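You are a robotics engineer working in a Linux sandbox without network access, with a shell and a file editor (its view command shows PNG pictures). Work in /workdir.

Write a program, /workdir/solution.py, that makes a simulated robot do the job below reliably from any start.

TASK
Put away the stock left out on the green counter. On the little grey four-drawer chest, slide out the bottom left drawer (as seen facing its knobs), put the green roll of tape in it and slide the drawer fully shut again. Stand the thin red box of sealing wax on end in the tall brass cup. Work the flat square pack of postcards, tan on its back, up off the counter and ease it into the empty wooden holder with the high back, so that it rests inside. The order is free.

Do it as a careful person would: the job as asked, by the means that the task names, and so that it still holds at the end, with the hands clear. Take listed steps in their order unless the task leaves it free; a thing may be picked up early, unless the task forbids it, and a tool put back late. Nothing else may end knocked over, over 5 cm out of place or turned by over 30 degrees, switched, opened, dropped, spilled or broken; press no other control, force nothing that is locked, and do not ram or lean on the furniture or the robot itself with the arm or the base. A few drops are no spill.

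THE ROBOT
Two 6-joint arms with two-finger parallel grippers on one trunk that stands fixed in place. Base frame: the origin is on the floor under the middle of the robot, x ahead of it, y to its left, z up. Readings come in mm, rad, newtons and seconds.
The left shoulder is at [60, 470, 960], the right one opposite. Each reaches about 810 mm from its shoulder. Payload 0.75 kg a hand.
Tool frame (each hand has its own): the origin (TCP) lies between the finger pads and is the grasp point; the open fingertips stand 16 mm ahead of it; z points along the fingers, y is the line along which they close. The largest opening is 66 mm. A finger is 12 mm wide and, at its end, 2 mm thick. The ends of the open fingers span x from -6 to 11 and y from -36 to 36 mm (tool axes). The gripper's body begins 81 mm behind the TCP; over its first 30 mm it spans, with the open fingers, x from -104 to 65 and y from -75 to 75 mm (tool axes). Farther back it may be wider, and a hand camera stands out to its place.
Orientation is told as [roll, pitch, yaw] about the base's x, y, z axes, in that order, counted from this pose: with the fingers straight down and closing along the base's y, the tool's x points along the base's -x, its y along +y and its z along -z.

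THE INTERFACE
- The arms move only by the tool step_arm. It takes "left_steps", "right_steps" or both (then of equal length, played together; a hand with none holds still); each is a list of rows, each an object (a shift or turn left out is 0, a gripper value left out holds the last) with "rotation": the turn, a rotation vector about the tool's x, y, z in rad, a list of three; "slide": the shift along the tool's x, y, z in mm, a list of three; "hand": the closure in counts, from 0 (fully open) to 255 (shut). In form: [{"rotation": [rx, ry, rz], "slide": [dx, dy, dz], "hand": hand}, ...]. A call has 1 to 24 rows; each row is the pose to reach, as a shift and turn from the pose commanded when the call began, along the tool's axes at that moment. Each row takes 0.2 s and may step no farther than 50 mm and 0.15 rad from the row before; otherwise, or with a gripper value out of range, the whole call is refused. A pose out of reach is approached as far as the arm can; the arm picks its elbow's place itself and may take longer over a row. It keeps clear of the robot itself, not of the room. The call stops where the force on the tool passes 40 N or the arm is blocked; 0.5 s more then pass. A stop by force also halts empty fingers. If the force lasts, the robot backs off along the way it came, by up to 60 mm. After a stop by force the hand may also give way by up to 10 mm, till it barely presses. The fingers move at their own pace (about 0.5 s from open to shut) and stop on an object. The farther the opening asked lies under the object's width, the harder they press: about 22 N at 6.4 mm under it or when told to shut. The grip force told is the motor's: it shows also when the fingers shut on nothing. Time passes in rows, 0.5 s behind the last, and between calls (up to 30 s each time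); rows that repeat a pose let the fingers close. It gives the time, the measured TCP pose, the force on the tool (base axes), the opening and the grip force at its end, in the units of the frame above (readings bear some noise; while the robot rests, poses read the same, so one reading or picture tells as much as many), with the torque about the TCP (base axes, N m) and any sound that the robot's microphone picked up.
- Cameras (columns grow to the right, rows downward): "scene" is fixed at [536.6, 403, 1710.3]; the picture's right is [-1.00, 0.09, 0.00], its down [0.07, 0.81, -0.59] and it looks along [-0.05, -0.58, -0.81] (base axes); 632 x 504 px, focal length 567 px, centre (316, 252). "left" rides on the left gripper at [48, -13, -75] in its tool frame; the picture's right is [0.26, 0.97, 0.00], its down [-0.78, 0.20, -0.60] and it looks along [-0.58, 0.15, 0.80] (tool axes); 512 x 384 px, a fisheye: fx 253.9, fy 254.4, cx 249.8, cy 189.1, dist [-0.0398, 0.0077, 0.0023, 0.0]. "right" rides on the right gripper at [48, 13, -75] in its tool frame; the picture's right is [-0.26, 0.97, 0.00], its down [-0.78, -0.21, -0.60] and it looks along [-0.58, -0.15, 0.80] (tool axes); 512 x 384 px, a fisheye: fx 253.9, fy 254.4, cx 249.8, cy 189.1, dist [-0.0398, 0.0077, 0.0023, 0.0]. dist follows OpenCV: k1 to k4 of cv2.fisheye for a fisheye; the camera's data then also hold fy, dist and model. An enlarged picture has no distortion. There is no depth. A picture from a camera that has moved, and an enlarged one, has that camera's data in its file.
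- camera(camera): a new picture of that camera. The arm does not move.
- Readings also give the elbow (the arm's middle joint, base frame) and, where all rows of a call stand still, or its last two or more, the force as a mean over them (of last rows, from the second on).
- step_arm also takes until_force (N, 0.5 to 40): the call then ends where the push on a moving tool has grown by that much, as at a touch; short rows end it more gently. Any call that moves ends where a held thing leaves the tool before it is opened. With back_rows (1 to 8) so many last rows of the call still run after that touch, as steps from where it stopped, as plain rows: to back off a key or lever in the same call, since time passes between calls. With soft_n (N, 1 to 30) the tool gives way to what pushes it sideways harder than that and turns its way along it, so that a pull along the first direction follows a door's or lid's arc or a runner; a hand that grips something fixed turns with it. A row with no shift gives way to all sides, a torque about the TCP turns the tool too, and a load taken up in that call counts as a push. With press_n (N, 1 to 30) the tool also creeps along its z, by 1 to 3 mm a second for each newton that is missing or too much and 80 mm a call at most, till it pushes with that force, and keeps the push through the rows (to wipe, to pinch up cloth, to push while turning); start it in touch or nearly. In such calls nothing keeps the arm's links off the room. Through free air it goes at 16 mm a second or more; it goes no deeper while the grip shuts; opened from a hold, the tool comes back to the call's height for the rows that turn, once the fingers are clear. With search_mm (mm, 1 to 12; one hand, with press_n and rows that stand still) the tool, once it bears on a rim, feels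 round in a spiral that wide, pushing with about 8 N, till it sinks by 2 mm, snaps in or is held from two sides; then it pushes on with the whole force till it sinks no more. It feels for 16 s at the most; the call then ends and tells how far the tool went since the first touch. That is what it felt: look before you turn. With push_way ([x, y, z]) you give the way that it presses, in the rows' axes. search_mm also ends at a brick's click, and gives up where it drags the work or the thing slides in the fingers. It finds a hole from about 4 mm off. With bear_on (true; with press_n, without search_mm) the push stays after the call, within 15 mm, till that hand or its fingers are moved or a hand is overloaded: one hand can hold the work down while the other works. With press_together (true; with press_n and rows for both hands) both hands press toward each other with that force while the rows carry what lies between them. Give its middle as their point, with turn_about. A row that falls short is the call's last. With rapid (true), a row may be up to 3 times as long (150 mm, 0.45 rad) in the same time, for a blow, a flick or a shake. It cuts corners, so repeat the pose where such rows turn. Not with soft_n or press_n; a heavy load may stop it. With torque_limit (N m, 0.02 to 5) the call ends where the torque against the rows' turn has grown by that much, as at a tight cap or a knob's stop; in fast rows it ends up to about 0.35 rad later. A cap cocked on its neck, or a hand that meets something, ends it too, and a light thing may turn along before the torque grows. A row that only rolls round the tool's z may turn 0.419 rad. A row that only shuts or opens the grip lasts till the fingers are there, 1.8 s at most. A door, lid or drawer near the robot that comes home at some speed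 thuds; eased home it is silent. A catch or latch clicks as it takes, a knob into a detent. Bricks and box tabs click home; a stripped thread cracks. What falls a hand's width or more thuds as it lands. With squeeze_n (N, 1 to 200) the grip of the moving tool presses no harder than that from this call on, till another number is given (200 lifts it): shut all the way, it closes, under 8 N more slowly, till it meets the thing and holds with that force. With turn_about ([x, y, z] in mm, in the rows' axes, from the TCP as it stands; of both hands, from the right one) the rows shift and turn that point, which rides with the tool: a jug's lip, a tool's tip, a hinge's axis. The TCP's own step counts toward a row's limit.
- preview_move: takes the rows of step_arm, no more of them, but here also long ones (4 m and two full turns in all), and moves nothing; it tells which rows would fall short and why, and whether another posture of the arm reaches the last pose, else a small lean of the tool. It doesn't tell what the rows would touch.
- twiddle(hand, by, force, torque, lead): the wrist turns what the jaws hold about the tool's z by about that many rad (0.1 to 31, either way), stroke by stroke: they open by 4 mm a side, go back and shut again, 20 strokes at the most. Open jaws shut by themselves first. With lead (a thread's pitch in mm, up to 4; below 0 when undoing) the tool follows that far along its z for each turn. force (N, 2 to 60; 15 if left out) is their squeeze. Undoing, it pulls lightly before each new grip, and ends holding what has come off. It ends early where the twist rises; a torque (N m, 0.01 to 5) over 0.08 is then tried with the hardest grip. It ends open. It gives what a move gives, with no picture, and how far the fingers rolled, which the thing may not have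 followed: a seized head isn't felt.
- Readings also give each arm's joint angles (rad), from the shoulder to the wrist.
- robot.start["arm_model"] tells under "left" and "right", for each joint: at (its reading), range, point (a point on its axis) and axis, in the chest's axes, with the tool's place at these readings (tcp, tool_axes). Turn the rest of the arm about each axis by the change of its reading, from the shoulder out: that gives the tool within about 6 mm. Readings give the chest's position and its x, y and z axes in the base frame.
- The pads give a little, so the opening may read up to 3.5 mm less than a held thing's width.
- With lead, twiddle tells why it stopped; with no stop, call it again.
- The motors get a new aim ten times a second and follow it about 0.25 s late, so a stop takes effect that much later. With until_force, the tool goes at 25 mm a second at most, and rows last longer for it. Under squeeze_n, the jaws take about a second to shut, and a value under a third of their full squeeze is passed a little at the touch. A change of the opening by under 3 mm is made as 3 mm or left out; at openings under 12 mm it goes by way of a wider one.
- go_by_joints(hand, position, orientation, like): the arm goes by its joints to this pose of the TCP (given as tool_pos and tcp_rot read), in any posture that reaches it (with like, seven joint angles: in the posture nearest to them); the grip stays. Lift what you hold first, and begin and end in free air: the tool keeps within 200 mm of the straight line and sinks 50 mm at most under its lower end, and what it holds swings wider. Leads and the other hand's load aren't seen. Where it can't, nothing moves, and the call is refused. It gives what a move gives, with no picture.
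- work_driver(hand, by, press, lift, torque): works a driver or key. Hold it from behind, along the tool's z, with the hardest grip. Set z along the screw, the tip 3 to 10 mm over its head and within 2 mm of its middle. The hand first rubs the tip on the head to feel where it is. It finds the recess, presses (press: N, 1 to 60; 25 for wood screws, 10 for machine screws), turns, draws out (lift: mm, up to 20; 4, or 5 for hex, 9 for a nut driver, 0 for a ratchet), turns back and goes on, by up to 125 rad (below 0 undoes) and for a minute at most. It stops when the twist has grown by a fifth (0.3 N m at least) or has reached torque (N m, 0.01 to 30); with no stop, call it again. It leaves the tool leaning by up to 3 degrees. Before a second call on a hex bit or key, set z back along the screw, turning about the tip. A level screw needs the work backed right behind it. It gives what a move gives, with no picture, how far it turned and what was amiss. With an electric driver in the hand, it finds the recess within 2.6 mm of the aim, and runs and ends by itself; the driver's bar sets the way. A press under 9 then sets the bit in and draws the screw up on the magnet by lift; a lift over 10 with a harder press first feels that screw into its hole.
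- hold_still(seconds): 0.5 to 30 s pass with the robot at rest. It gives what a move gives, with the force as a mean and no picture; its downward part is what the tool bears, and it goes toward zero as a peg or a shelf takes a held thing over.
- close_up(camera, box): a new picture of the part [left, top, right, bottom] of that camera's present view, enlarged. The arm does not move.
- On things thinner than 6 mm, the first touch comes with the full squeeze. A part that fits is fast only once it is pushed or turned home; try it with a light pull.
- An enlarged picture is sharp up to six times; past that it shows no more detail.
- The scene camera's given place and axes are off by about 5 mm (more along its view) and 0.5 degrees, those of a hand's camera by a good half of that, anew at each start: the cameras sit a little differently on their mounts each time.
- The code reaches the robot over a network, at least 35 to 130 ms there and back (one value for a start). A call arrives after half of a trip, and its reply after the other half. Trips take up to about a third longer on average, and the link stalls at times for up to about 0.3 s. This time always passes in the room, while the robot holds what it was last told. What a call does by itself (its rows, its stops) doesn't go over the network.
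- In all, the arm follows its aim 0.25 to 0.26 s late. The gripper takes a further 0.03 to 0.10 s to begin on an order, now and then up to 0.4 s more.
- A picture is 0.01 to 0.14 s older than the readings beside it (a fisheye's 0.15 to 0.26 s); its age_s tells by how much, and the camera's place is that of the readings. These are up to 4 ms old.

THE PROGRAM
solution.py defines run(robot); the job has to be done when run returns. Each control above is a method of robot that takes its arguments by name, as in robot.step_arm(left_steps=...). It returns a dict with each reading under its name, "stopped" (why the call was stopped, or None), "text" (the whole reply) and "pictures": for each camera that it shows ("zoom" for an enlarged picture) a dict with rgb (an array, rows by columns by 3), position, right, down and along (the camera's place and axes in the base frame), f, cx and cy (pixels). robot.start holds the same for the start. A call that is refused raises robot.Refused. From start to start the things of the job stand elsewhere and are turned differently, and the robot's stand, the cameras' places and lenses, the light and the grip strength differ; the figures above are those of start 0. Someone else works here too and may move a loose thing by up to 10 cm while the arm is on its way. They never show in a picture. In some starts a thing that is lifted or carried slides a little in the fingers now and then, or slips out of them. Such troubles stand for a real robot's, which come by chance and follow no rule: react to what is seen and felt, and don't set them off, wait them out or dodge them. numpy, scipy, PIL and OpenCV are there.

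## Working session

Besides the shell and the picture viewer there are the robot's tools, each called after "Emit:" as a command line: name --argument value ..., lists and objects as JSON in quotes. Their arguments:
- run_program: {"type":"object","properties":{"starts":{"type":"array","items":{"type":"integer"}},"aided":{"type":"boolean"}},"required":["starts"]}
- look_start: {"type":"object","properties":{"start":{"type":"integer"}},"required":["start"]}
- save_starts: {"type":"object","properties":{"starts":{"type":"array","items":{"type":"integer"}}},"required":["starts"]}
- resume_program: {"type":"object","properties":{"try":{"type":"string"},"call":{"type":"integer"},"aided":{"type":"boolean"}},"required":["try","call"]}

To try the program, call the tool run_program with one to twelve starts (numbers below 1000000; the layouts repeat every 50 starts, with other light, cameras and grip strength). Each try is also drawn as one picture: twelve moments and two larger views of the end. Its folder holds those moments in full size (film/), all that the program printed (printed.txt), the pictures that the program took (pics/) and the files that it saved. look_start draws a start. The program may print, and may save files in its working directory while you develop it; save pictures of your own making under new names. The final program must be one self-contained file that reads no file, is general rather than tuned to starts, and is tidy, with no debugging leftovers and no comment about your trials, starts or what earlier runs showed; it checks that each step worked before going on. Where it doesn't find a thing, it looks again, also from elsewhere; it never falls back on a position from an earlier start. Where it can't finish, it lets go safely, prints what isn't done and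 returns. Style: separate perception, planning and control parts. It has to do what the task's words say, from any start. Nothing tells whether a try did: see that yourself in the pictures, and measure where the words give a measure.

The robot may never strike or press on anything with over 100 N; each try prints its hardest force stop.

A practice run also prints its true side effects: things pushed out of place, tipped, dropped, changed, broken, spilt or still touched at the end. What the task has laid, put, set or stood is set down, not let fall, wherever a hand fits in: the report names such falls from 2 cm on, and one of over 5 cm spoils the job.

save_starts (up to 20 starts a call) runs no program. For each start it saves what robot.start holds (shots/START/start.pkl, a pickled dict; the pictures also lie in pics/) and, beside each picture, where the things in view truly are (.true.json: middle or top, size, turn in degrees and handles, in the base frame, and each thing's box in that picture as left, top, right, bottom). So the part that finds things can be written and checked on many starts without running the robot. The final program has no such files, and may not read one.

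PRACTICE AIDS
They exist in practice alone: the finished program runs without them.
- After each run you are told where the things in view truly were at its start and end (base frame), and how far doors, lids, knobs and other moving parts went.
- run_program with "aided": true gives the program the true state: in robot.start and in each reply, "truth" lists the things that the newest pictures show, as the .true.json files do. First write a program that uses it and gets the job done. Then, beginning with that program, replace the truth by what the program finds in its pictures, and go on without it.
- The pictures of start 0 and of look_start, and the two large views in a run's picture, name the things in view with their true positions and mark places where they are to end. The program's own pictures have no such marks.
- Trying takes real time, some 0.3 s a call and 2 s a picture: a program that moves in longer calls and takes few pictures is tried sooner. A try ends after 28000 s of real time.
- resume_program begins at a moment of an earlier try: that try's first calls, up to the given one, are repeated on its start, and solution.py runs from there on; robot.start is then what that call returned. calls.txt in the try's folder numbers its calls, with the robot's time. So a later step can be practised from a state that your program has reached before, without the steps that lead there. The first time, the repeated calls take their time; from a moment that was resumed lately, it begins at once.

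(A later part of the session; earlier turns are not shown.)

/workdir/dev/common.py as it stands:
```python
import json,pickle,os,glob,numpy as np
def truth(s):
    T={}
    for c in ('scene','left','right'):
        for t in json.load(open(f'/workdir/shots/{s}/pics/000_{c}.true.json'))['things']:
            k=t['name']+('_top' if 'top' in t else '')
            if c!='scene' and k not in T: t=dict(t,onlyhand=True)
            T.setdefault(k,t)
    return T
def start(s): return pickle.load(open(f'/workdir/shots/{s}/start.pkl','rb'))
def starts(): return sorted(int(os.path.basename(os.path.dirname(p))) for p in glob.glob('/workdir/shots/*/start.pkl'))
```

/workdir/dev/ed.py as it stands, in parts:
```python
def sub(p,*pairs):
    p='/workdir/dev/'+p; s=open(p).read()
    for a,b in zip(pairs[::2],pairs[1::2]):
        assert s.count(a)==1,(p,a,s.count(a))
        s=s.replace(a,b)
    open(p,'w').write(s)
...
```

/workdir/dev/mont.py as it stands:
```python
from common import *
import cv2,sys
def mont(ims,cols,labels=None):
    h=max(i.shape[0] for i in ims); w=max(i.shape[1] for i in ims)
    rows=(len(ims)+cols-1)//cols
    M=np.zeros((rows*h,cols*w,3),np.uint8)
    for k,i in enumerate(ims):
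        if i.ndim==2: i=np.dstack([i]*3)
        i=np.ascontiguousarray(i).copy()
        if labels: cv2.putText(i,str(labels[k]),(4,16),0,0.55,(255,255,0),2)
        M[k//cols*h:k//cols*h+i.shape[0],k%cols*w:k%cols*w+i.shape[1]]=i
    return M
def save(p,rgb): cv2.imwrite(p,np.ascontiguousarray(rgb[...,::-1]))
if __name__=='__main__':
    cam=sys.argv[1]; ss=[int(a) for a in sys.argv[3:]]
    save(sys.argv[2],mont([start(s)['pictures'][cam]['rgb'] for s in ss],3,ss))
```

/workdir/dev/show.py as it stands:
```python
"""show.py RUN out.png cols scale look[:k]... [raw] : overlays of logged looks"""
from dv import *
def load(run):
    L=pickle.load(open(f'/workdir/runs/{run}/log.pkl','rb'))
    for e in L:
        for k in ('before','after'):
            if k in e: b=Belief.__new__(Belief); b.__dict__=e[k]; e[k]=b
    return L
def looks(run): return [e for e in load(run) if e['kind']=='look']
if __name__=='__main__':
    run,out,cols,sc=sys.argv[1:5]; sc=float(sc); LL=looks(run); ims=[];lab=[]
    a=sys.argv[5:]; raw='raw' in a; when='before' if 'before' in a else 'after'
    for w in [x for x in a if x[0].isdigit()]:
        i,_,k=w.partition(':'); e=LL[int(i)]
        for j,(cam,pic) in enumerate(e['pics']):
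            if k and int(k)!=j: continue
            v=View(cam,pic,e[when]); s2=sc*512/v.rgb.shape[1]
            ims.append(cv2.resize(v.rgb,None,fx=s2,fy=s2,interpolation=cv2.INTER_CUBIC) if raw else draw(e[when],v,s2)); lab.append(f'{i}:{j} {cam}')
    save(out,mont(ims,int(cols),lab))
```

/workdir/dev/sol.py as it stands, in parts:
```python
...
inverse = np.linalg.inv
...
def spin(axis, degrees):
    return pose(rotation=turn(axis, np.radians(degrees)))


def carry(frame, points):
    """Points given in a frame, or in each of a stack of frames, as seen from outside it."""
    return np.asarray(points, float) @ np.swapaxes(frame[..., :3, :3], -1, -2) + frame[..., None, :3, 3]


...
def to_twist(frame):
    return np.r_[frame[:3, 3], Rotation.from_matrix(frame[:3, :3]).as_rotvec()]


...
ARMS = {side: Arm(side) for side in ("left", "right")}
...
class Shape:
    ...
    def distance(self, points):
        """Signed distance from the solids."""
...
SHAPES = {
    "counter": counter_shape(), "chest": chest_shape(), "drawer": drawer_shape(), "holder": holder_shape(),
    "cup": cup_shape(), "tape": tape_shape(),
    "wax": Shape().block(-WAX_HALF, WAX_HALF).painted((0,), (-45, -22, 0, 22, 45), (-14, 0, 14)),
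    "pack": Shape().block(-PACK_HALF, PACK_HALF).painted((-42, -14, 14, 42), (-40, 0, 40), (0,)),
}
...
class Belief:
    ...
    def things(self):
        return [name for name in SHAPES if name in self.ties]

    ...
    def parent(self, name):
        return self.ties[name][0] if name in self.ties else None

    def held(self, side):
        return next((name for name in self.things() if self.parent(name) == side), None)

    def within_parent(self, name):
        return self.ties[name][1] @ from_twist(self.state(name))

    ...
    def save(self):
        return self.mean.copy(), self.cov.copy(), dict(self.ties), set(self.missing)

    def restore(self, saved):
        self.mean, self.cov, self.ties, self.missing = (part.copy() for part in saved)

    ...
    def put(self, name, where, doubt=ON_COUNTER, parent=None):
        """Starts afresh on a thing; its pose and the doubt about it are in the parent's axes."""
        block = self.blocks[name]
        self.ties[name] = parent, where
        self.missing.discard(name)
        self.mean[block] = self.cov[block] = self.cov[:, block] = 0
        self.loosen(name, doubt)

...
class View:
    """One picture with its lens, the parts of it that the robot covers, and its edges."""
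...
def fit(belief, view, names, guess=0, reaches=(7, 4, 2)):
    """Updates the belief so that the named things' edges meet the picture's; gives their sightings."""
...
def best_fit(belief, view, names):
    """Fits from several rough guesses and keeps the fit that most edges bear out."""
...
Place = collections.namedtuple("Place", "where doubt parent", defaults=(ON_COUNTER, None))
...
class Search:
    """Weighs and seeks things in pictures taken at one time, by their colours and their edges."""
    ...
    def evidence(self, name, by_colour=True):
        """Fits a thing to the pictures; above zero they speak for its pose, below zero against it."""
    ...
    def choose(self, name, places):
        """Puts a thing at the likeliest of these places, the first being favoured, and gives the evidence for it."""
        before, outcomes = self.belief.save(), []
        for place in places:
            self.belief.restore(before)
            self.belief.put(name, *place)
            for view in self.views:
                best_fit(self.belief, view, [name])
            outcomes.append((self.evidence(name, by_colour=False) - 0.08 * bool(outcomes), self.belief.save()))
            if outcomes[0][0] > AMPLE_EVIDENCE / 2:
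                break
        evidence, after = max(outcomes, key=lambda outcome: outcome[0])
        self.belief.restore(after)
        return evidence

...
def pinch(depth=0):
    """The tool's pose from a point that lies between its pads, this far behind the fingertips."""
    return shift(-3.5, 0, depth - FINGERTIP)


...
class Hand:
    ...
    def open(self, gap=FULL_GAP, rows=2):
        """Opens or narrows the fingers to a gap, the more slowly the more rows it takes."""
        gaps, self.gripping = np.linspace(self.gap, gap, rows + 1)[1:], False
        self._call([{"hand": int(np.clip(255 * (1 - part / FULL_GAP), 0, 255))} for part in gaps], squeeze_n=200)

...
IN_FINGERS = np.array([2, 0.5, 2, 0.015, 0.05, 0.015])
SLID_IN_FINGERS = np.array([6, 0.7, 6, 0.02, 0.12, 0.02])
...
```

```bash
cd /workdir/dev; cat > /tmp/t1.py <<'E'
from show import *
LL=looks('033_start1146')
for i in (70,72,78,80):
    e=LL[i]; b=e['before']; views=[View(c,p,b) for c,p in e['pics']]
    s=Search(b,views); held=b.within_parent('pack'); side='right'
    swung = inverse(pinch(8)) @ spin(1, [0, -15, 15, -30, 30, -50, 50, -70, 70]) @ pinch(8) @ held
    places=[Place(held, IN_FINGERS, side),*(Place(w, SLID_IN_FINGERS, side) for w in swung)]
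    before=b.save(); print(i, held[:3,3])
    for p in places[:5]:
        b.restore(before); b.put('pack',*p)
        for v in views: best_fit(b,v,['pack'])
        ev=s.evidence('pack',by_colour=False)
        parts=[fit(b,v,['pack'],reaches=(2,)).get('pack') for v in views]
        slide=inverse(b.within_parent('pack'))@held
        print('  ',round(ev,2),to_twist(inverse(held)@b.within_parent('pack'))*[1,1,1,57,57,57],[(round(q.support,2),len(q.points),round(q.share,2)) for q in parts if q], SHAPES['pack'].distance(carry(slide,SHAPES['pack'].skin)).max().round(1))
E
./py /tmp/t1.py; ./py show.py 033_start1146 /tmp/a.png 2 1.5 70:0 72:0 70:1 72:1
```

```text
70 [ 3.62 -0.25 55.28]
   0.42 [ 0.45  0.12 -0.07 -0.03 -0.05 -0.08] [(0.88, 76, 0.48), (0.82, 73, 0.32)] 0.5
   0.43 [ 0.52  0.13 -0.08 -0.03 -0.06 -0.07] [(0.89, 76, 0.48), (0.82, 74, 0.33)] 0.6
   0.42 [ 0.34  0.18 -0.06 -0.02 -0.05 -0.12] [(0.88, 76, 0.48), (0.82, 73, 0.32)] 0.5
   0.38 [ 3.32  3.6  -0.4   0.75 -0.24  4.05] [(0.77, 93, 0.55), (0.76, 74, 0.31)] 7.0
   0.09 [-12.8  -16.31   3.43   0.03   3.56 -18.21] [(0.65, 65, 0.39), (0.37, 59, 0.37)] 33.5
72 [ 3.93 -0.3  55.88]
   0.14 [ 2.8   3.42 -0.74  1.19  0.19  4.8 ] [(0.61, 92, 0.55), (0.75, 9, 0.04)] 7.4
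   0.15 [ 3.75  3.68 -1.02  1.32  0.2   4.88] [(0.61, 91, 0.54)] 8.1
   0.11 [ 2.02  0.35 -0.74  0.37  0.28  0.33] [(0.54, 76, 0.49), (0.81, 9, 0.04)] 2.4
   0.14 [ 3.57  4.24 -0.99  1.25  0.21  4.42] [(0.58, 92, 0.55), (0.76, 9, 0.04)] 7.8
   0.07 [-15.15 -15.79   1.71   2.05   3.93 -16.55] [(0.51, 65, 0.38)] 32.4
78 [ 3.8  -0.4  56.03]
   0.43 [ 0.52 -0.11 -0.02 -0.07 -0.05 -0.16] [(0.88, 75, 0.48), (0.82, 77, 0.34)] 0.7
   0.44 [ 0.6  -0.12 -0.03 -0.06 -0.06 -0.16] [(0.88, 75, 0.49), (0.82, 77, 0.34)] 0.7
   0.42 [ 0.65 -0.05 -0.03 -0.01 -0.06 -0.01] [(0.87, 75, 0.49), (0.82, 76, 0.34)] 0.7
   0.36 [ 3.    2.51 -0.31  0.54 -0.19  3.13] [(0.72, 83, 0.52), (0.79, 77, 0.33)] 5.8
   0.07 [-16.7  -24.43   1.74   1.83   2.49 -41.97] [(0.44, 84, 0.51), (0.43, 59, 0.33)] 51.6
80 [ 3.97 -0.54 56.69]
   0.17 [ 2.12  4.67 -0.67  1.17  0.13  5.3 ] [(0.62, 92, 0.55), (0.67, 10, 0.04)] 9.1
   0.17 [ 2.88  4.95 -0.82  1.24  0.08  5.38] [(0.64, 92, 0.55), (0.67, 10, 0.04)] 9.3
   0.08 [-3.08 -6.7  -0.35 -1.66  1.18 -7.07] [(0.49, 71, 0.45), (0.69, 9, 0.05)] 13.1
   0.17 [ 2.87  5.04 -0.82  1.24  0.09  5.39] [(0.64, 92, 0.55), (0.68, 10, 0.04)] 9.5
   0.06 [-16.17 -15.7    2.23   1.56   3.75 -20.65] [(0.49, 72, 0.42)] 35.8
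```

View /tmp/a.png

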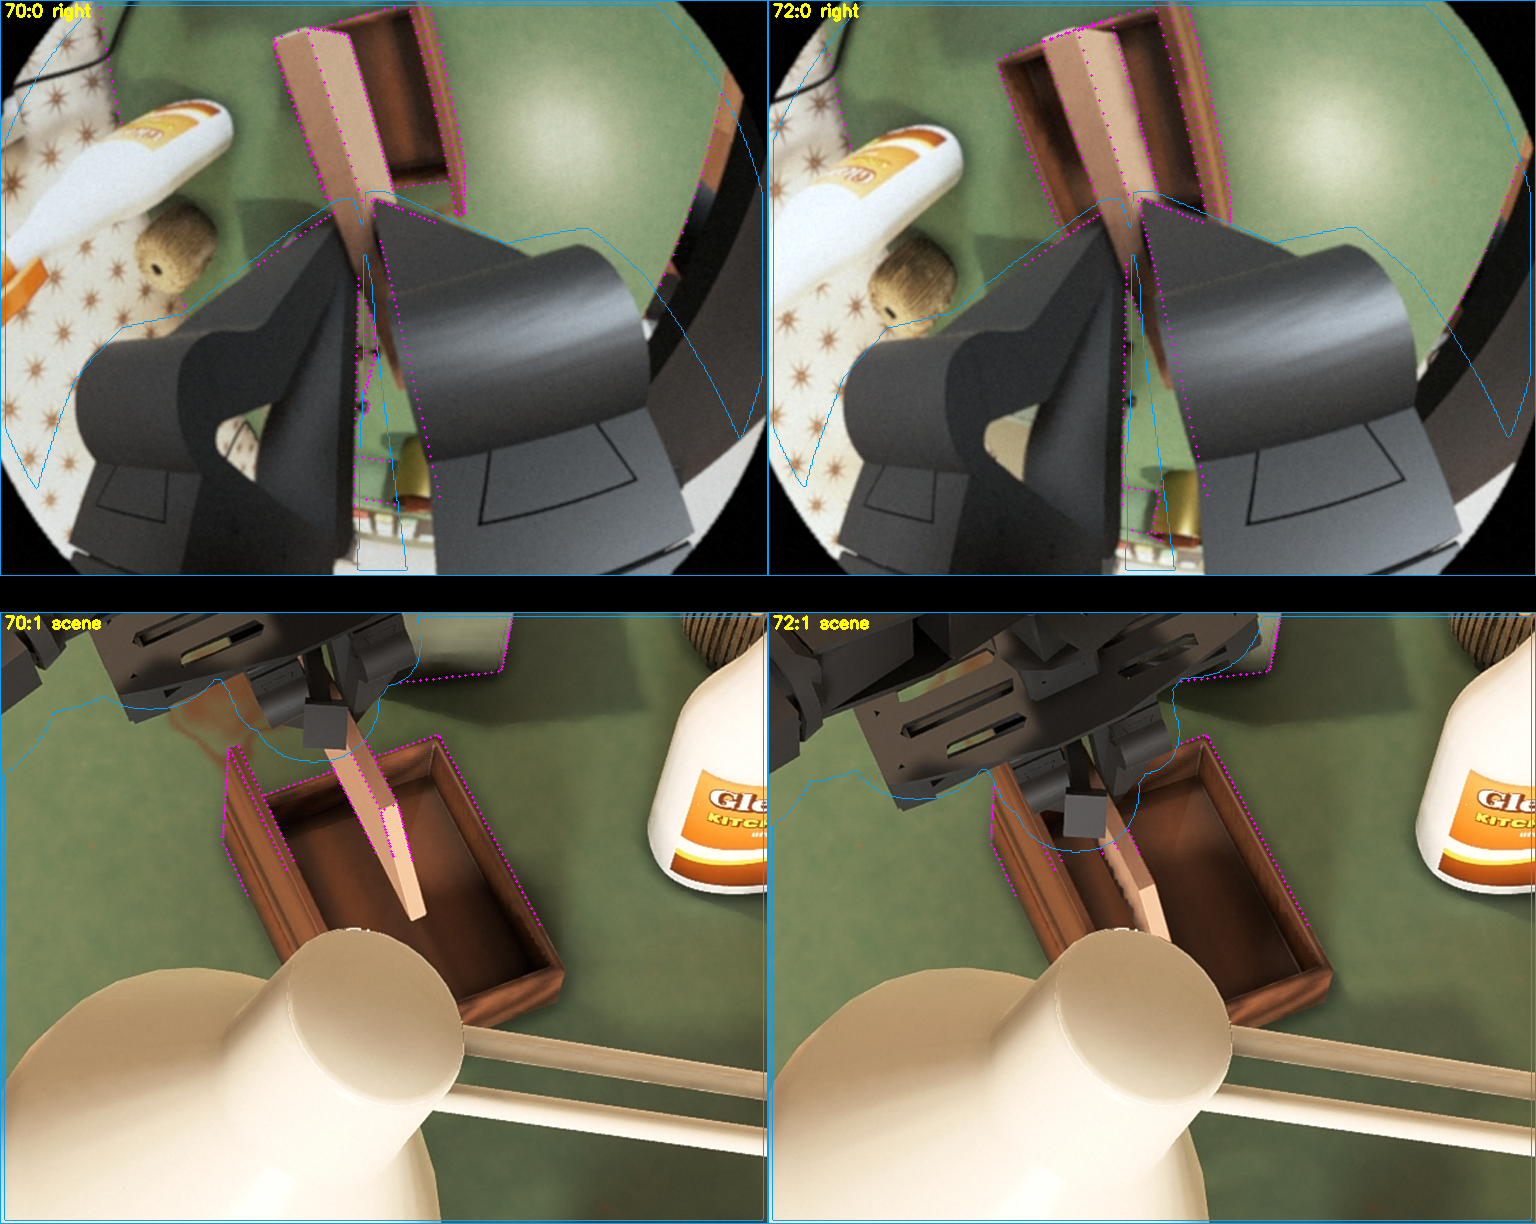

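```bash
cd /workdir/dev; cat harness.py; cat rp.py; cat rq.py | head -40; ls ../runs | awk -F_ '{print $1}' | uniq -c | tail -15
```

```text
# ---- dev harness: logs only
import pickle as _pk, copy as _cp, time as _tm, traceback as _tb
_LOG = []; _TRUTH = {}; _OUT = None
np.set_printoptions(precision=1, suppress=True, linewidth=200)
def say(*a, loud=False):
    global _OUT
    _OUT = _OUT or open('out.txt', 'w')
    print(*a, file=_OUT, flush=True)
    if loud: print(*a)
class _Rec:
    def __init__(s, robot):
        s._r = robot; s.start = robot.start; s.Refused = robot.Refused; s.n = 0; s._note(robot.start)
    def _note(s, r):
        for t in r.get('truth') or []: _TRUTH[t['name'] + ('_top' if 'top' in t else '')] = t
    def __getattr__(s, k):
        def f(**kw):
            r = getattr(s._r, k)(**kw); s.n += 1; s._note(r)
            _LOG.append(dict(kind='call', n=s.n, call=k, kw=kw, r={a: b for a, b in r.items() if a != 'pictures'}))
            if r.get('stopped') or 'out of reach' in r['text'] or 'sound' in r['text'].lower():
                say('  !', s.n, k, r.get('stopped'), [l for l in r['text'].split('\n') if 'reach' in l or 'sound' in l.lower()])
            return r
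        return f
_N = {'chest': ('small drawer chest', 67.5), 'holder': ('postcard box', 41.25), 'pack': ('postcard pack', 0), 'wax': ('sealing wax box', 0), 'cup': ('brass cup', 50), 'tape': ('washi tape roll', 0)}
def _errs(b):
    o = []
    for k, (n, z) in _N.items():
        if b.knows(k) and n in _TRUTH: o.append(f"{k[0:2]}{(carry(b[k], [[0, 0, z]])[0] - _TRUTH[n]['centre']).round().astype(int).tolist()}".replace(' ', ''))
    return ' '.join(o)
_view_init = View.__init__
def _vi(s, camera, picture, belief):
    _view_init(s, camera, picture, belief); s.picture = picture
View.__init__ = _vi
def _wrap_look(name):
    old = getattr(Eyes, name)
    def f(s, views, *a, **k):
        if getattr(s, '_in', 0): return old(s, views, *a, **k)
        b0 = _cp.deepcopy(s.belief); t = _tm.time(); s._in = 1
        try: ev = old(s, views, *a, **k)
        finally: s._in = 0
        n = sum(e['kind'] == 'look' for e in _LOG)
        _LOG.append(dict(kind='look', i=n, fn=name, before=b0, after=_cp.deepcopy(s.belief), pics=[(v.camera, v.picture) for v in views], args=([[tuple(p) for p in x] if name == 'locate' and isinstance(x, list) else x for x in a], k), truth=dict(_TRUTH), tumbled=set(s.tumbled)))
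        say(f'look {n} call {s.robot.n} {name}', [v.camera for v in views], f'{_tm.time() - t:.1f}s', {k: round(float(v), 2) for k, v in ev.items()} if isinstance(ev, dict) else ev if name != 'locate' else (a[0], len(a[1]), round(float(ev), 2), str(s.belief.ties[a[0]][1] @ from_twist(s.belief.state(a[0])) @ [0, 0, 0, 1])), s.belief.missing or '', _errs(s.belief))
        return ev
    setattr(Eyes, name, f)
for _n in ('take_in', 'track', 'locate'):
    if hasattr(Eyes, _n): _wrap_look(_n)
_follow = Hand._follow
def _fo(s, path, gently=True, learn=True):
    try: _follow(s, path, gently, learn)
    finally:
        goal = s.arm.tool(path[-1]); now = s.arm.tool(s.belief.links(s.side))
        say(f'  {s.side[0]} {s.robot.n} rows {len(path)} to', goal[:3, 3], 'err', now[:3, 3] - goal[:3, 3], 'F', np.round(s.reply[s.side + '_ft_force']), 'gap', s.gap, '' if learn else 'touch')
Hand._follow = _fo
_sb = Setback.__init__
def _sbi(s, *a): _sb(s, *a); say('SETBACK', *a)
Setback.__init__ = _sbi
_bp = best_plan
def best_plan(what, merit, bounds, *ch, **kw):
    t = _tm.time(); v = _bp(what, merit, bounds, *ch, **kw); m = merit(*v[:len(ch)], *np.array(v[len(ch):])[:, None])[0]
    say(f'PLAN {what}: {m:.0f}', [x if isinstance(x, str) else round(float(x)) for x in v if not isinstance(x, np.ndarray)], f'{_tm.time() - t:.1f}s'); return v
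def _trace(cls, name):
    old = getattr(cls, name)
    def f(s, *a, **k):
        if name not in ('insist', 'holding', 'rest', 'awaits', 'open', 'attempt', 'work', 'withdraw', 'grip', 'take', 'check_load'): say(f'== {name}', *[x if isinstance(x, (str, int, float)) else getattr(x, 'side', '') for x in a], f'(call {getattr(s, "eyes", s).robot.n})')
        r = old(s, *a, **k)
        if name == 'shut': say('   gap', s.gap)
        return r
    setattr(cls, name, f)
for _n in ('shut', 'open'): _trace(Hand, _n)
for _n in vars(Job).copy():
    if not _n.startswith('_') and callable(getattr(Job, _n)): _trace(Job, _n)
def _harness(fn):
    def run(robot):
        try: fn(_Rec(robot))
        except Exception as x: say(_tb.format_exc()); print('CRASH', repr(x))
        finally:
            for e in _LOG:
                for k in ('before', 'after'):
                    if k in e: e[k] = e[k].__dict__
            _pk.dump(_LOG, open('log.pkl', 'wb'))
    return run
"""rp.py TAG MODULE RUNS... : replays the logged looks of aided runs with the perception of MODULE (a built sol file); errors to /tmp/rp/TAG"""
import sys,importlib,pickle,glob,os,copy
import numpy as np
tag,mod=sys.argv[1:3]; sys.path.insert(0,'/tmp/mods'); S=importlib.import_module(mod); globals().update({k:v for k,v in vars(S).items() if not k.startswith('__')})
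N={'chest':('small drawer chest',67.5),'holder':('postcard box',41.25),'pack':('postcard pack',0),'wax':('sealing wax box',0),'cup':('brass cup',50),'tape':('washi tape roll',0)}
def mk(d): b=Belief.__new__(Belief); b.__dict__=copy.deepcopy(d); return b
def same(a,b): return a is not None and b is not None and a[0]==b[0] and np.array_equal(a[1],b[1])
def sync(B,old,new,fresh=None):
    ch=False
    for n in SHAPES:
        if n not in new.ties: continue
        k=new.blocks[n]
        if not same(old.ties.get(n),new.ties[n]):
            par,w=new.ties[n]
            if fresh is not None: w=new.within_parent(n)
            if par is None and n!='counter' and B.knows('cup') and new.knows('cup') and n!='cup': w=pose((B['cup']-new['cup'])[:3,3]*[1,1,0])@w
            B.put(n,w,np.zeros(6) if fresh is None else (LET_GO if par else ON_COUNTER),par); ch=True
            if fresh is None: B.cov[k,k]=new.cov[k,k]
        elif fresh is None: B.cov[k,k]+=new.cov[k,k]-old.cov[k,k]
    B.missing=set(new.missing); return ch
class Fake:
    def __init__(s,st): s.start=st
def replay(run):
    log=pickle.load(open(run+'/log.pkl','rb')); L=[e for e in log if e['kind']=='look']
    first=[e for e in L if len(e['pics'])==3][1 if L[1]['fn']=='take_in' and len(L[1]['pics'])==3 else 0]
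    pics=dict(first['pics']); b0=mk(first['before'])
    st={'pictures':pics}
    for s,a in ARMS.items(): st[s+'_opening']=b0.gap[s]; st[s+'_joint angles']=[0]*7
    B=Belief(st); B.motors=copy.deepcopy(b0.motors)
    eyes=Eyes(Fake(st),B)
    for s in ARMS: best_fit(B,View(s,pics[s],B),[s])
    last=mk(first['after'])
    for n,w in last.places().items(): B.put(n,w,SQUARE if n=='counter' else ON_COUNTER)
    eyes.track([View(c,pics[c],B) for c in ('scene',*ARMS)])
    out=[]; held={}
    for e in log:
        if e['kind']=='call':
            if 'left_joint angles' in e['r'] and e['call'] in('step_arm','go_by_joints'):
                for s,a in ARMS.items(): B.moved(s,a.from_reading(e['r'][s+'_joint angles']))
            continue
        if e['i']<=first['i']: continue
        be,af=mk(e['before']),mk(e['after'])
        sync(B,last,be); B.motors,B.slack,B.gap=copy.deepcopy((be.motors,be.slack,be.gap)); ev=None
        if e['fn']=='locate':
            name,places=e['args'][0][:2]; side=B.parent(name)
            if side in ARMS:
                h=held.get(name,B.within_parent(name)); sw=inverse(pinch(8))@spin(1,[0,-15,15,-30,30,-50,50,-70,70])@pinch(8)@h
                places=[Place(h,IN_FINGERS,side),*(Place(w,SLID_IN_FINGERS,side) for w in sw)]
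            else: places=[Place(*p) for p in places]
            ev=eyes.locate(views,name,places)
        else:
            held={n:B.within_parent(n) for n in B.things() if B.parent(n) in ARMS}
            views=[View(c,p,B) for c,p in e['pics']]; sv=B.save(); eyes.track(views)
            if any(not same(be.ties.get(n),af.ties[n]) for n in SHAPES if n in af.ties) or be.missing!=af.missing:
                B.restore(sv); sync(B,be,af,fresh=True); eyes.track(views)
        last=af
        def errs(b): return {k:carry(b[k],[[0,0,z]])[0]-e['truth'][n]['centre'] for k,(n,z) in N.items() if b.knows(k) and n in e['truth']}
        out.append(dict(i=e['i'],fn=e['fn'],ev=ev,err=errs(B),old=errs(af),par={n:B.parent(n) for n in B.things()},gap=dict(B.gap),name=e['args'][0][0] if e['fn']=='locate' else None,
                        flex={s:B.state(s).copy() for s in ARMS},cam={s:B.state(s+' camera').copy() for s in ARMS}))
    return out
os.makedirs('/tmp/rp/'+tag,exist_ok=True)
for run in [r for p in sys.argv[3:] for r in sorted(glob.glob(f'/workdir/runs/{p}*'))]:
    f=f'/tmp/rp/{tag}/{run.split("/")[-1]}.pkl'
    if os.path.exists(f): continue
    open(f,'w').close()
    try: pickle.dump(replay(run),open(f,'wb'))
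    except Exception as x: import traceback; traceback.print_exc(); print(run)
"""rq.py TAG... : statistics of replays"""
import sys,glob,pickle,numpy as np,os
np.set_printoptions(precision=1,suppress=True,linewidth=170)
H={'tape':'chest','wax':'cup','pack':'holder'}
tags=[t for t in sys.argv[1:] if t!='-v']
ok=lambda t:{os.path.basename(f) for f in glob.glob(f'/tmp/rp/{t.rstrip("*")}/*.pkl') if os.path.getsize(f)}
runs=sorted(set.intersection(*map(ok,tags))); print(len(runs),'runs')
for t in tags:
    key='old' if t.endswith('*') else 'err'; R={}; EV={}; worst=[]
    for r in runs:
        for e in pickle.load(open(f'/tmp/rp/{t.rstrip("*")}/{r}','rb')):
            n=e['name']
            if n in H and n in e[key] and H[n] in e[key]:
                d=e[key][n]-e[key][H[n]]; k=n+('2' if n=='tape' and e['gap'][e['par'][n]]<25 else '')
                R.setdefault(k,[]).append(d); EV.setdefault(k,[]).append(e['ev']); worst.append((np.linalg.norm(d),r[:-4],e['i'],k))
    print(f'{t:8s}',' | '.join(f"{k} n{len(v)} {np.percentile(np.linalg.norm(v,axis=1),[50,90,99])} m{np.median(v,0)} ev{np.mean(EV[k]):.2f}" for k,v in sorted(R.items())))
    if '-v' in sys.argv: print('   ',[(round(float(a),1),*b) for a,*b in sorted(worst)[::-1][:14]])
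     12 019
      1 020
      1 021
     12 022
      8 023
      8 024
      6 025
      8 026
      1 027
      8 028
     10 029
      4 030
      4 031
      6 032
      8 033
```

```bash
cd /workdir/dev; mkdir -p /tmp/mods; cp sol.py /tmp/mods/va.py; cat > /tmp/e.py <<'E'
from ed import *
sub('parts/p4_search.py','''        """Puts a thing at the likeliest of these places, the first being favoured, and gives the evidence for it."""
        before, outcomes = self.belief.save(), []
        for place in places:
            self.belief.restore(before)
            self.belief.put(name, *place)
            for view in self.views:
                best_fit(self.belief, view, [name])
            outcomes''','''        """Puts a thing at the likeliest of these places and gives the evidence for it.

        The first place is favoured; None stands for where the thing is believed to be.
        """
        before, outcomes = self.belief.save(), []
        for place in places:
            self.belief.restore(before)
            if place:
                self.belief.put(name, *place)
                for view in self.views:
                    best_fit(self.belief, view, [name])
            outcomes''')
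sub('rp.py','''places=[Place(h,IN_FINGERS,side),*(Place(w,SLID_IN_FINGERS,side) for w in sw)]''','''places=[None if KEEP else Place(h,IN_FINGERS,side),*(Place(w,SLID_IN_FINGERS,side) for w in sw)]''',
"tag,mod=sys.argv[1:3];","KEEP=False; tag,mod=sys.argv[1:3];",
"out.append(dict(i=e['i'],","out.append(dict(hold={n:B.within_parent(n) for n in B.things() if B.parent(n) in ARMS},i=e['i'],")
sub('harness.py',"[[tuple(p) for p in x]","[[p and tuple(p) for p in x]")
E
./py /tmp/e.py; python3 build.py; cp sol.py /tmp/mods/vb.py; echo "KEEP=True" >> /tmp/mods/vb.py; rm -rf /tmp/rp/va /tmp/rp/vb; (timeout 570 ./py rp.py va va 033_start1146 033_start1104 & timeout 570 ./py rp.py vb vb 033_start1146 033_start1104; wait); ls -la /tmp/rp/va /tmp/rp/vb
```

```text
/tmp/rp/va:
total 136
drwxr-xr-x 2 agent agent  4096 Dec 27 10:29 .
drwxr-xr-x 6 agent agent  4096 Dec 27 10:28 ..
-rw-r--r-- 1 agent agent 41918 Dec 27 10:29 033_start1104.pkl
-rw-r--r-- 1 agent agent 83283 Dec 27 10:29 033_start1146.pkl

/tmp/rp/vb:
total 136
drwxr-xr-x 2 agent agent  4096 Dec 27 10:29 .
drwxr-xr-x 6 agent agent  4096 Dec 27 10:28 ..
-rw-r--r-- 1 agent agent 41918 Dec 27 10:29 033_start1104.pkl
-rw-r--r-- 1 agent agent 83283 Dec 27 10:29 033_start1146.pkl
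```

```bash
cd /workdir/dev; cat > /tmp/sl.py <<'E'
import sys,glob,pickle,os
from dv import *
tags=sys.argv[1:]
ok=lambda t:{os.path.basename(f) for f in glob.glob(f'/tmp/rp/{t}/*.pkl') if os.path.getsize(f)}
runs=sorted(set.intersection(*map(ok,tags))); print(len(runs))
for t in tags:
    R={}; big=[]
    for r in runs:
        last={}
        for e in pickle.load(open(f'/tmp/rp/{t}/{r}','rb')):
            for n in list(last):
                if n not in e['hold'] or e['par'][n]!=last[n][0]: del last[n]
            n=e['name']
            if n in e['hold']:
                h=e['hold'][n]
                if n in last:
                    d=SHAPES[n].distance(carry(inverse(h)@last[n][1],SHAPES[n].skin)).max(); R.setdefault(n,[]).append(d)
                    if d>4: big.append((r[:-4],e['i'],n,round(float(d),1)))
                last[n]=e['par'][n],h
    print(t,{n:(len(v),np.percentile(v,[50,90,99])) for n,v in R.items()}); print('  ',big)
E
./py /tmp/sl.py va vb; nohup sh -c './py rp.py va va 025 026 028 029 033 032' >/tmp/va.log 2>&1 &
cd /workdir/dev; nohup sh -c './py rp.py vb vb 025 026 028 029 033 032' >/tmp/vb.log 2>&1 &
sleep 1
```

```text
2
va {'wax': (10, array([0.4 , 0.75, 1.51])), 'tape': (10, array([0.31, 0.95, 1.36])), 'pack': (30, array([1.57, 9.27, 9.62]))}
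   [('033_start1146', 72, 'pack', 7.5), ('033_start1146', 76, 'pack', 7.2), ('033_start1146', 80, 'pack', 9.3), ('033_start1146', 82, 'pack', 9.7), ('033_start1146', 99, 'pack', 7.7), ('033_start1146', 103, 'pack', 7.5), ('033_start1146', 107, 'pack', 9.5), ('033_start1146', 109, 'pack', 9.4), ('033_start1146', 133, 'pack', 5.8), ('033_start1146', 137, 'pack', 7.7)]
vb {'wax': (10, array([0.42, 0.96, 2.34])), 'tape': (10, array([0.45, 0.77, 1.27])), 'pack': (30, array([0.79, 2.33, 3.17]))}
   []
```

```bash
cd /workdir/dev; grep -n -B12 -A14 "SETBACK" ../runs/033_start1104/out.txt | cut -c1-150; awk 'length>120{print FILENAME":"FNR": "$0}' parts/p*.py
```

```text
207-== check_way_in right holder  (call 181)
208-look 66 call 183 take_in ['right', 'scene'] 0.4s {}  
209-look 67 call 183 locate ['right', 'scene'] 0.2s ('pack', 10, 0.55, '[ 3.5  0.1 53.9  1. ]')  
210-PLAN stand the pack in the holder: 114 [-90, 7, 11] 0.9s
211-  r 184 rows 1 to [ 458.2 -223.5 1069. ] err [-1.7 -0.4 -1.5] F [28. 15. 12.] gap 5.9 
212-== check_way_in right holder  (call 184)
213-look 68 call 186 take_in ['right', 'scene'] 0.8s {}  
214-look 69 call 186 locate ['right', 'scene'] 0.5s ('pack', 10, 0.57, '[ 3.3 -0.  54.7  1. ]')  
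215-  r 187 rows 15 to [ 458.2 -223.6 1009.2] err [-0.1 -1.1  0.9] F [22. 13.  6.] gap 5.9 
216-== check_way_in right holder  (call 187)
217-look 70 call 189 take_in ['right', 'scene'] 1.1s {}  
218-look 71 call 189 locate ['right', 'scene'] 0.8s ('pack', 10, 0.4, '[ 9.1  0.1 55.7  1. ]')  
219:SETBACK the pack has slid in the fingers
220-== recover (call 189)
221-  r 190 rows 9 to [ 435.7 -224.6 1054.7] err [-1.9  1.2  0.1] F [ 1.  1. -9.] gap 5.9 touch
222-== stow_pack (call 190)
223-== find holder (call 190)
224-look 72 call 194 take_in ['scene', 'scene', 'left', 'right'] 4.1s {'holder': 1.34}  
225-== set_in right  (call 194)
226-PLAN stand the pack in the holder: 113 [-90, 7, 9] 0.8s
227-  r 195 rows 4 to [ 458.6 -221.  1072.4] err [-0.8 -1.6 -0.4] F [-23. -12. -13.] gap 5.9 
228-== check_way_in right holder  (call 195)
229-look 73 call 197 take_in ['right', 'scene'] 0.3s {}  
230-look 74 call 197 locate ['right', 'scene'] 0.2s ('pack', 10, 0.57, '[ 3.6 -0.2 55.1  1. ]')  
231-PLAN stand the pack in the holder: 114 [-90, 7, 11] 1.0s
232-  r 198 rows 1 to [ 458.1 -223.5 1070.4] err [-0.3 -1.1 -0.5] F [-21. -13. -12.] gap 5.9 
233-== check_way_in right holder  (call 198)
parts/p2_models.py:61:         return elbow, wrist, tool, (waist[..., 2], waist[..., 1], waist[..., 1], fore[..., 0], fore[..., 1], hand[..., 0])
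parts/p4_search.py:182:             match = view.edge_match(view.project(points), view.normals(points, ways), 2.5 / view.pixel_size(frame[:3, 3]))
parts/p5_planning.py:81:         ease = 100 * np.min([np.minimum(self.arm.leeway(q), 2.5 - np.abs(q - joints[0]).max(-1)) for q in joints], axis=0)
parts/p5_planning.py:125:     """The best values within their bounds and their merit, by the cross-entropy method; merit takes an array of each."""
parts/p5_planning.py:138:     outcomes = [(*optimise(functools.partial(merit, *chosen), bounds), chosen) for chosen in itertools.product(*choices)]
parts/p6_plans.py:55:     rooms = {side: Room(belief, side, gap=None if belief.held(side) else FULL_GAP, ignore=[OTHER[side]]) for side in ARMS}
parts/p6_plans.py:96:         ease = np.minimum(opened.ease(tool, raised(tool, 40), backed(tool, 40), margin=-4), loaded.ease(tool, margin=10))
parts/p6_plans.py:129:     side, *values = best_plan(f"draw the {name} along", merit, [(best_y - 140, best_y + 140), (-70, 70), (40, 88)], ARMS)
parts/p6_plans.py:195:     rooms = {side: (Room(belief, side, gap=PUSH_GAP), Room(belief, side, gap=PUSH_GAP, ignore=["cup"])) for side in ARMS}
parts/p6_plans.py:228:         ease = np.minimum(rooms[side].ease(grasp, margin=-4), rooms[side].ease(backed(grasp, STAND_OFF), raised(grasp, 40)))
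parts/p6_plans.py:254:     flip, angle, *values = best_plan("hand the tape over", merit, [(-30, 30), (50, 220), (-120, 120), (50, 200), (20, 110),
parts/p6_plans.py:393:         tip = pack @ shift(PACK_GRIP_DEPTH - 2 - height / 2, grip[..., 1, 3] + FINGERTIP * grip[..., 1, 2], front * PACK_HALF[2])
parts/p6_plans.py:395:         tipping.append(pose(tip[..., :3, 3] - front * hand[..., :3, 2] * np.asarray(gap / 2)[..., None], turned) @ pinch())
parts/p6_plans.py:408:     """A grasp that hooks one finger under a free edge, and the tool's poses in the pack's frame: tipping it, and shut."""
parts/p6_plans.py:429:     edge, roll, _, angle, along, tilt, *_ = best_plan("take the pack", merit, [(-50, 50), (-30, 30), (8, 45), *PACK_SETTING],
parts/p7_control.py:67:         """Nudges the tool nearer to a pose, sparing the stickiest joints if it can; gives by how much it still misses."""
parts/p7_control.py:131:                                                orientation=orientation.tolist(), like=self.reply[self.side + "_joint angles"]))
parts/p8_job.py:299:                 if closer > 0 and closer + max(evidence, 0) / 2 > (ENOUGH_EVIDENCE if belief.parent(name) else GOOD_EVIDENCE):
```

```bash
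cd /workdir/dev; cat parts/p5_planning.py parts/p7_control.py
```

```text
# ======================================================================================================
# Planning: room to move, and ways through it
# ======================================================================================================

BODY_MARGIN = 8.0
ARM_MARGIN = 15.0
TRAVEL_MARGIN = 22.0
AMPLE = 30.0
JOINT_REACH = np.array([600, 600, 450, 170, 200, 110])
CHANCE = np.random.default_rng(0)


def joint_line(corners, step):
    """Joint angles along straight lines through the corners (the first left out), about a step of the hand apart."""
    return np.concatenate([np.linspace(a, b, int(length((b - a) * JOINT_REACH) / step) + 2)[1:]
                           for a, b in zip(corners, corners[1:])])


def distance_from(belief, name):
    into = inverse(belief[name])
    return lambda points: SHAPES[name].distance(carry(into, points))


def distance_from_all(belief, but):
    """A function that gives, for each row of points, their least distance from the things that stand on the counter."""
    distances = [distance_from(belief, name) for name in belief.things() if name not in ("counter", *but)]
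    return lambda points: np.min([distance(points).min(-1) for distance in distances], axis=0, initial=AMPLE)


def least_distance(obstacles, centres, radii):
    """For each row of balls, their least distance from the obstacles, up to AMPLE."""
    middles, least = centres.mean(0), np.full(len(centres), AMPLE)
    reaches = radii + length(centres - middles).max(0) + AMPLE
    for distance in obstacles:
        near = distance(middles) < reaches
        if near.any():
            least = np.minimum(least, (distance(centres[:, near]) - radii[near]).min(-1))
    return least


class Room:
    """What one arm has to keep clear of, with its fingers opened to a gap and with or without what it holds."""

    def __init__(self, belief, side, gap=None, load=True, ignore=()):
        self.belief, self.side, self.arm = belief, side, ARMS[side]
        self.flex, self.offsets = from_twist(belief.state(side)), belief.state(side + " joints").copy()
        held = belief.held(side)
        self.bare = self.arm.hand_balls(belief.gap[side] if gap is None else gap)
        self.balls = self.bare.copy()
        self.balls[-len(self.arm.body):, 3] += BODY_MARGIN
        if held and load:
            skin = carry(inverse(belief[side]) @ belief[held], SHAPES[held].skin)
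            self.balls = np.r_[self.balls, np.c_[skin, np.zeros(len(skin))]]
        centres, radii = belief.balls(OTHER[side])
        self.obstacles = [ROBOT_STAND.distance]
        if OTHER[side] not in ignore:
            self.obstacles.append(lambda points: (length(points[..., None, :] - centres) - radii).min(-1) - ARM_MARGIN)
        self.obstacles += [distance_from(belief, name) for name in belief.things()
                           if name not in (*ignore, held) and belief.parent(name) not in ignore]

    def joints(self, tools):
        return self.arm.solve(tools @ inverse(self.flex))

    def clearance(self, q):
        """The least distance from anything, for each row of joint angles.

        The robot itself refuses to go near its stand, and it judges that by its uncorrected readings.
        """
        links, link_radii = self.arm.link_balls(q)
        centres = np.concatenate([links, carry(self.arm.tool(q) @ self.flex, self.balls[:, :3])], -2)
        as_read = carry(self.arm.tool(q - self.offsets), self.bare[:, :3])
        return np.minimum(least_distance(self.obstacles, centres, np.r_[link_radii + BODY_MARGIN, self.balls[:, 3]]),
                          least_distance([ROBOT_STAND.distance], as_read, self.bare[:, 3] + BODY_MARGIN))

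    def ease(self, *stages, margin=0):
        """For each candidate, the least of its stages' clearances over the margin and joint leeways (0.01 rad = 1 mm).

        The stages follow each other, so no joint may have to go the long way round between them.
        """
        joints = [self.joints(tools) for tools in stages]
        ease = 100 * np.min([np.minimum(self.arm.leeway(q), 2.5 - np.abs(q - joints[0]).max(-1)) for q in joints], axis=0)
        for q in joints:
            open_still = np.flatnonzero(ease > 0)
            for first in range(0, len(open_still), 400):
                chunk = open_still[first:first + 400]
                ease[chunk] = np.minimum(ease[chunk], self.clearance(q[chunk]) - margin)
        return ease

    def effort(self, tools):
        """A small cost for the way from where the arm is."""
        return length((self.joints(tools) - self.belief.links(self.side)) * JOINT_REACH) / 200

    def run(self, tools, ways, margin, most, step=4.0):
        """How far each tool pose can go along its way with this ease; below zero if it lacks that from the start."""
        spare = self.ease(tools, margin=margin)
        run, going = np.minimum(spare, 0), np.flatnonzero(spare > 0)
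        for distance in np.arange(step, most + step, step):
            ahead = self.ease(pose(distance * ways[going]) @ tools[going], margin=margin)
            run[going] += step * spare[going] / (spare[going] - np.minimum(ahead, 0))
            spare[going] = ahead
            going = going[ahead > 0]
        return run

    def route(self, goal):
        """Corners of a free way in joint space from where the arm is to the goal; straight if that will do."""
        start = self.belief.links(self.side)
        ways = [[start, goal]]
        for spread, count in itertools.product((0.12, 0.25, 0.45), (1, 2)):
            for _ in range(60):
                mixes = np.sort(CHANCE.uniform(0, 1, (count, 1)), axis=0)
                vias = start + (goal - start) * mixes + spread * (CHANCE.normal(size=(count, 6)) - np.eye(6)[1])
                if self.arm.leeway(vias).min() > 0:
                    ways.append([start, *vias, goal])
        ways.sort(key=lambda corners: length(np.diff(corners, axis=0) * JOINT_REACH).sum())
        ends = self.clearance(np.array([start, goal]))
        for corners in ways:
            path = joint_line(corners, 25)
            from_ends = length((path[:, None] - [start, goal]) * JOINT_REACH)
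            if (self.clearance(path) > np.minimum((ends - 2 + 0.15 * from_ends).min(1), TRAVEL_MARGIN)).all():
                return corners
        raise Setback(f"the {self.side} arm has no free way")


def optimise(merit, bounds, rounds=10, count=160):
    """The best values within their bounds and their merit, by the cross-entropy method; merit takes an array of each."""
    low, high = np.transpose(bounds)
    samples = CHANCE.uniform(low, high, (8 * count, len(low)))
    for _ in range(rounds):
        merits = merit(*samples.T)
        best = samples[np.argsort(-merits)[:count // 8]]
        fresh = CHANCE.multivariate_normal(best[:count // 16].mean(0), 1.5 * np.atleast_2d(np.cov(best.T)), count)
        samples = np.r_[best[:count // 16], np.clip(fresh, low, high)]
    return merits.max(), best[0]


def best_plan(what, merit, bounds, *choices, least=0):
    """The choices and values, in that order, with the most merit, which has to pass the least."""
    outcomes = [(*optimise(functools.partial(merit, *chosen), bounds), chosen) for chosen in itertools.product(*choices)]
    most, values, chosen = max(outcomes, key=lambda outcome: outcome[0], default=(least, (), ()))
    if most <= least:
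        raise NoRoom(f"there is no room to {what}")
    return (*chosen, *values)


def rated(ease, cost, enough=8.0):
    """Merit of a candidate: more for ease up to enough, less for cost, and not above zero without room."""
    return np.where(ease > 0, np.maximum(100 + 2 * np.minimum(ease, enough) - cost, 1), ease)


def heading_to(side, point):
    return azimuth(point - ARMS[side].shoulder)


def backed(tools, distance):
    return tools @ shift(z=-distance)


def raised(poses, height):
    return shift(z=height) @ poses


def pinch(depth=0):
    """The tool's pose from a point that lies between its pads, this far behind the fingertips."""
    return shift(-3.5, 0, depth - FINGERTIP)


# ======================================================================================================
# Control: one arm and its gripper
# ======================================================================================================

STILL = np.array([1, 1.5, 2, 3, 3, 6]) / 1000
GENTLE_ROW = np.array([20, 12, 12, 30, 30, 40]) / 1000
TWIST_WEIGHTS = np.array([1, 1, 1, 40, 40, 40])
MOST_ROWS, SETTLING_ROWS = 24, 3
EMPTY_GAP = 3.0
HELD_UP = 16.0


class Hand:
    """Moves an arm so that its tool, as the belief has it, goes where it is told.

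    The joints stick: each rests off its command, to one side after moving up and to the other after moving
    down. Commands lead by that lag, which is learnt as the arm goes, and by the play of the gears.
    """

    def __init__(self, robot, belief, side):
        self.robot, self.belief, self.side, self.arm = robot, belief, side, ARMS[side]
        self.reply, self.command, self.lag_error = robot.start, None, np.zeros((2, 6))
        self.resting = self.gripping = False
        self._anchor()

    @property
    def tool(self):
        return self.belief[self.side]

    @property
    def gap(self):
        return self.belief.gap[self.side]

    def room(self, **how):
        return Room(self.belief, self.side, **how)

    def travel(self, tool):
        """Goes to a pose by any free way."""
        room = self.room()
        self._follow(joint_line(room.route(room.joints(tool)), 40), gently=False)

    def move(self, *tools, step=6.0, within=2.0):
        """Goes straight through the poses and trims the last one; within=None is for moves that touch things."""
        tools = (self.tool, *tools)
        path = self.room().joints(np.concatenate([between(a, b, step) for a, b in zip(tools, tools[1:])]))
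        if self.arm.leeway(path).min() < -0.09:
            raise Setback(f"the {self.side} arm cannot reach")
        learnt = self.lag_error.copy()
        self._follow(path, learn=within is not None)
        if within is not None and (miss := self._trim(tools[-1], path[-1], within)) > within:
            self.lag_error = learnt
            if miss > HELD_UP:
                raise Setback(f"the {self.side} arm is held up")

    def open(self, gap=FULL_GAP, rows=2):
        """Opens or narrows the fingers to a gap, the more slowly the more rows it takes."""
        gaps, self.gripping = np.linspace(self.gap, gap, rows + 1)[1:], False
        self._call([{"hand": int(np.clip(255 * (1 - part / FULL_GAP), 0, 255))} for part in gaps], squeeze_n=200)

    def shut(self, force=200):
        """Shuts the fingers and gives the gap at which they stop."""
        self.gripping = True
        self._call([{"hand": 255}] * 3, squeeze_n=force)
        return self.gap

    def _trim(self, tool, joints, within):
        """Nudges the tool nearer to a pose, sparing the stickiest joints if it can; gives by how much it still misses."""
        for left in range(4, -1, -1):
            links = self.belief.links(self.side)
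            error = TWIST_WEIGHTS * to_twist(inverse(self.tool) @ tool)
            if not left or not within < length(error) < HELD_UP:
                return length(error)
            effects = TWIST_WEIGHTS[:, None] * adjoint(inverse(self.tool)) @ self.arm.jacobian(links)
            change = np.linalg.pinv(effects * [1, 0, 0, 1, 1, 1], rcond=1e-3) @ error
            self._follow([links + change if length(effects @ change - error) < 0.75 * within else joints])

    def _lag(self, motors, ways):
        up, down = self.arm.dead_band(motors) + self.lag_error
        return (up + down) / 2 + ways * (up - down) / 2

    def _follow(self, path, gently=True, learn=True):
        """Runs through true joint angles."""
        belief, side = self.belief, self.side
        reached, motors, ways = belief.links(side), belief.motors[side], np.zeros(6)
        turning, commands, self.resting = motors, [self.arm.solve(self.command)], False
        for goal in path:
            change = goal - reached
            moving = (np.abs(change) > STILL) | (np.sign(change) == ways)
            turning = np.where(moving & (np.sign(change) == -ways), motors, turning)
            reached, ways = np.where(moving, goal, reached), np.where(moving, np.sign(change), ways)
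            motors = np.where(moving, goal - belief.state(side + " joints") + belief.play(side) * ways, motors)
            commands.append(motors - self._lag(motors, ways))
        if gently:
            rows = int((np.abs(commands[-1] - commands[-2]) / GENTLE_ROW).max()) + 2
            commands[-2:] = np.linspace(commands[-2], commands[-1], rows)
        belief.moved(side, turning)
        self._drive(commands[1:])
        if gently and learn:
            self.lag_error += 0.5 * np.clip(belief.motors[side] - motors, -0.012, 0.012) * [ways > 0, ways < 0]

    def _drive(self, commands):
        """Sends the commands and lets the arm settle, for a hand camera's picture is older than the readings."""
        tools = [self.command]
        for tool in self.arm.tool(np.array(commands)):
            distance, angle = apart(tools[-1], tool)
            tools += list(between(tools[-1], tool, 28)) if distance > 48 or angle > 0.14 else [tool]
        tools += tools[-1:] * SETTLING_ROWS
        for first in range(1, len(tools), MOST_ROWS):
            batch = tools[first:first + MOST_ROWS]
            twists = [to_twist(inverse(self.command) @ tool) for tool in batch]
            self._call([{"slide": twist[:3].tolist(), "rotation": twist[3:].tolist()} for twist in twists])
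            self.command = batch[-1]
            for side in ARMS:
                if self.belief.held(side) and self.belief.gap[side] < EMPTY_GAP:
                    raise Slipped(f"the {self.belief.held(side)} has slipped out")

    def _call(self, rows, **options):
        self._read(self.robot.step_arm(**{self.side + "_steps": rows}, **options))
        stopped = "out of reach" if "out of reach" in self.reply["text"] else self.reply["stopped"]
        if stopped:
            self._anchor()
            raise (Slipped if "left the tool" in stopped else Setback)(f"the {self.side} arm was stopped: {stopped}")

    def _anchor(self):
        """Gives the arm a known command under which it stays where it is."""
        motors = self.belief.motors[self.side]
        self.command = self.arm.tool(motors - self._lag(motors, 0))
        orientation = Rotation.from_matrix(self.command[:3, :3] @ FINGERS_DOWN).as_euler("xyz")
        try:
            self._read(self.robot.go_by_joints(hand=self.side, position=self.command[:3, 3].tolist(),
                                               orientation=orientation.tolist(), like=self.reply[self.side + "_joint angles"]))
        except self.robot.Refused:
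            self.command = self.arm.tool(motors)

    def _read(self, reply):
        self.reply = reply
        for side, arm in ARMS.items():
            self.belief.moved(side, arm.from_reading(reply[side + "_joint angles"]))
            self.belief.gap[side] = reply[side + "_opening"]
```

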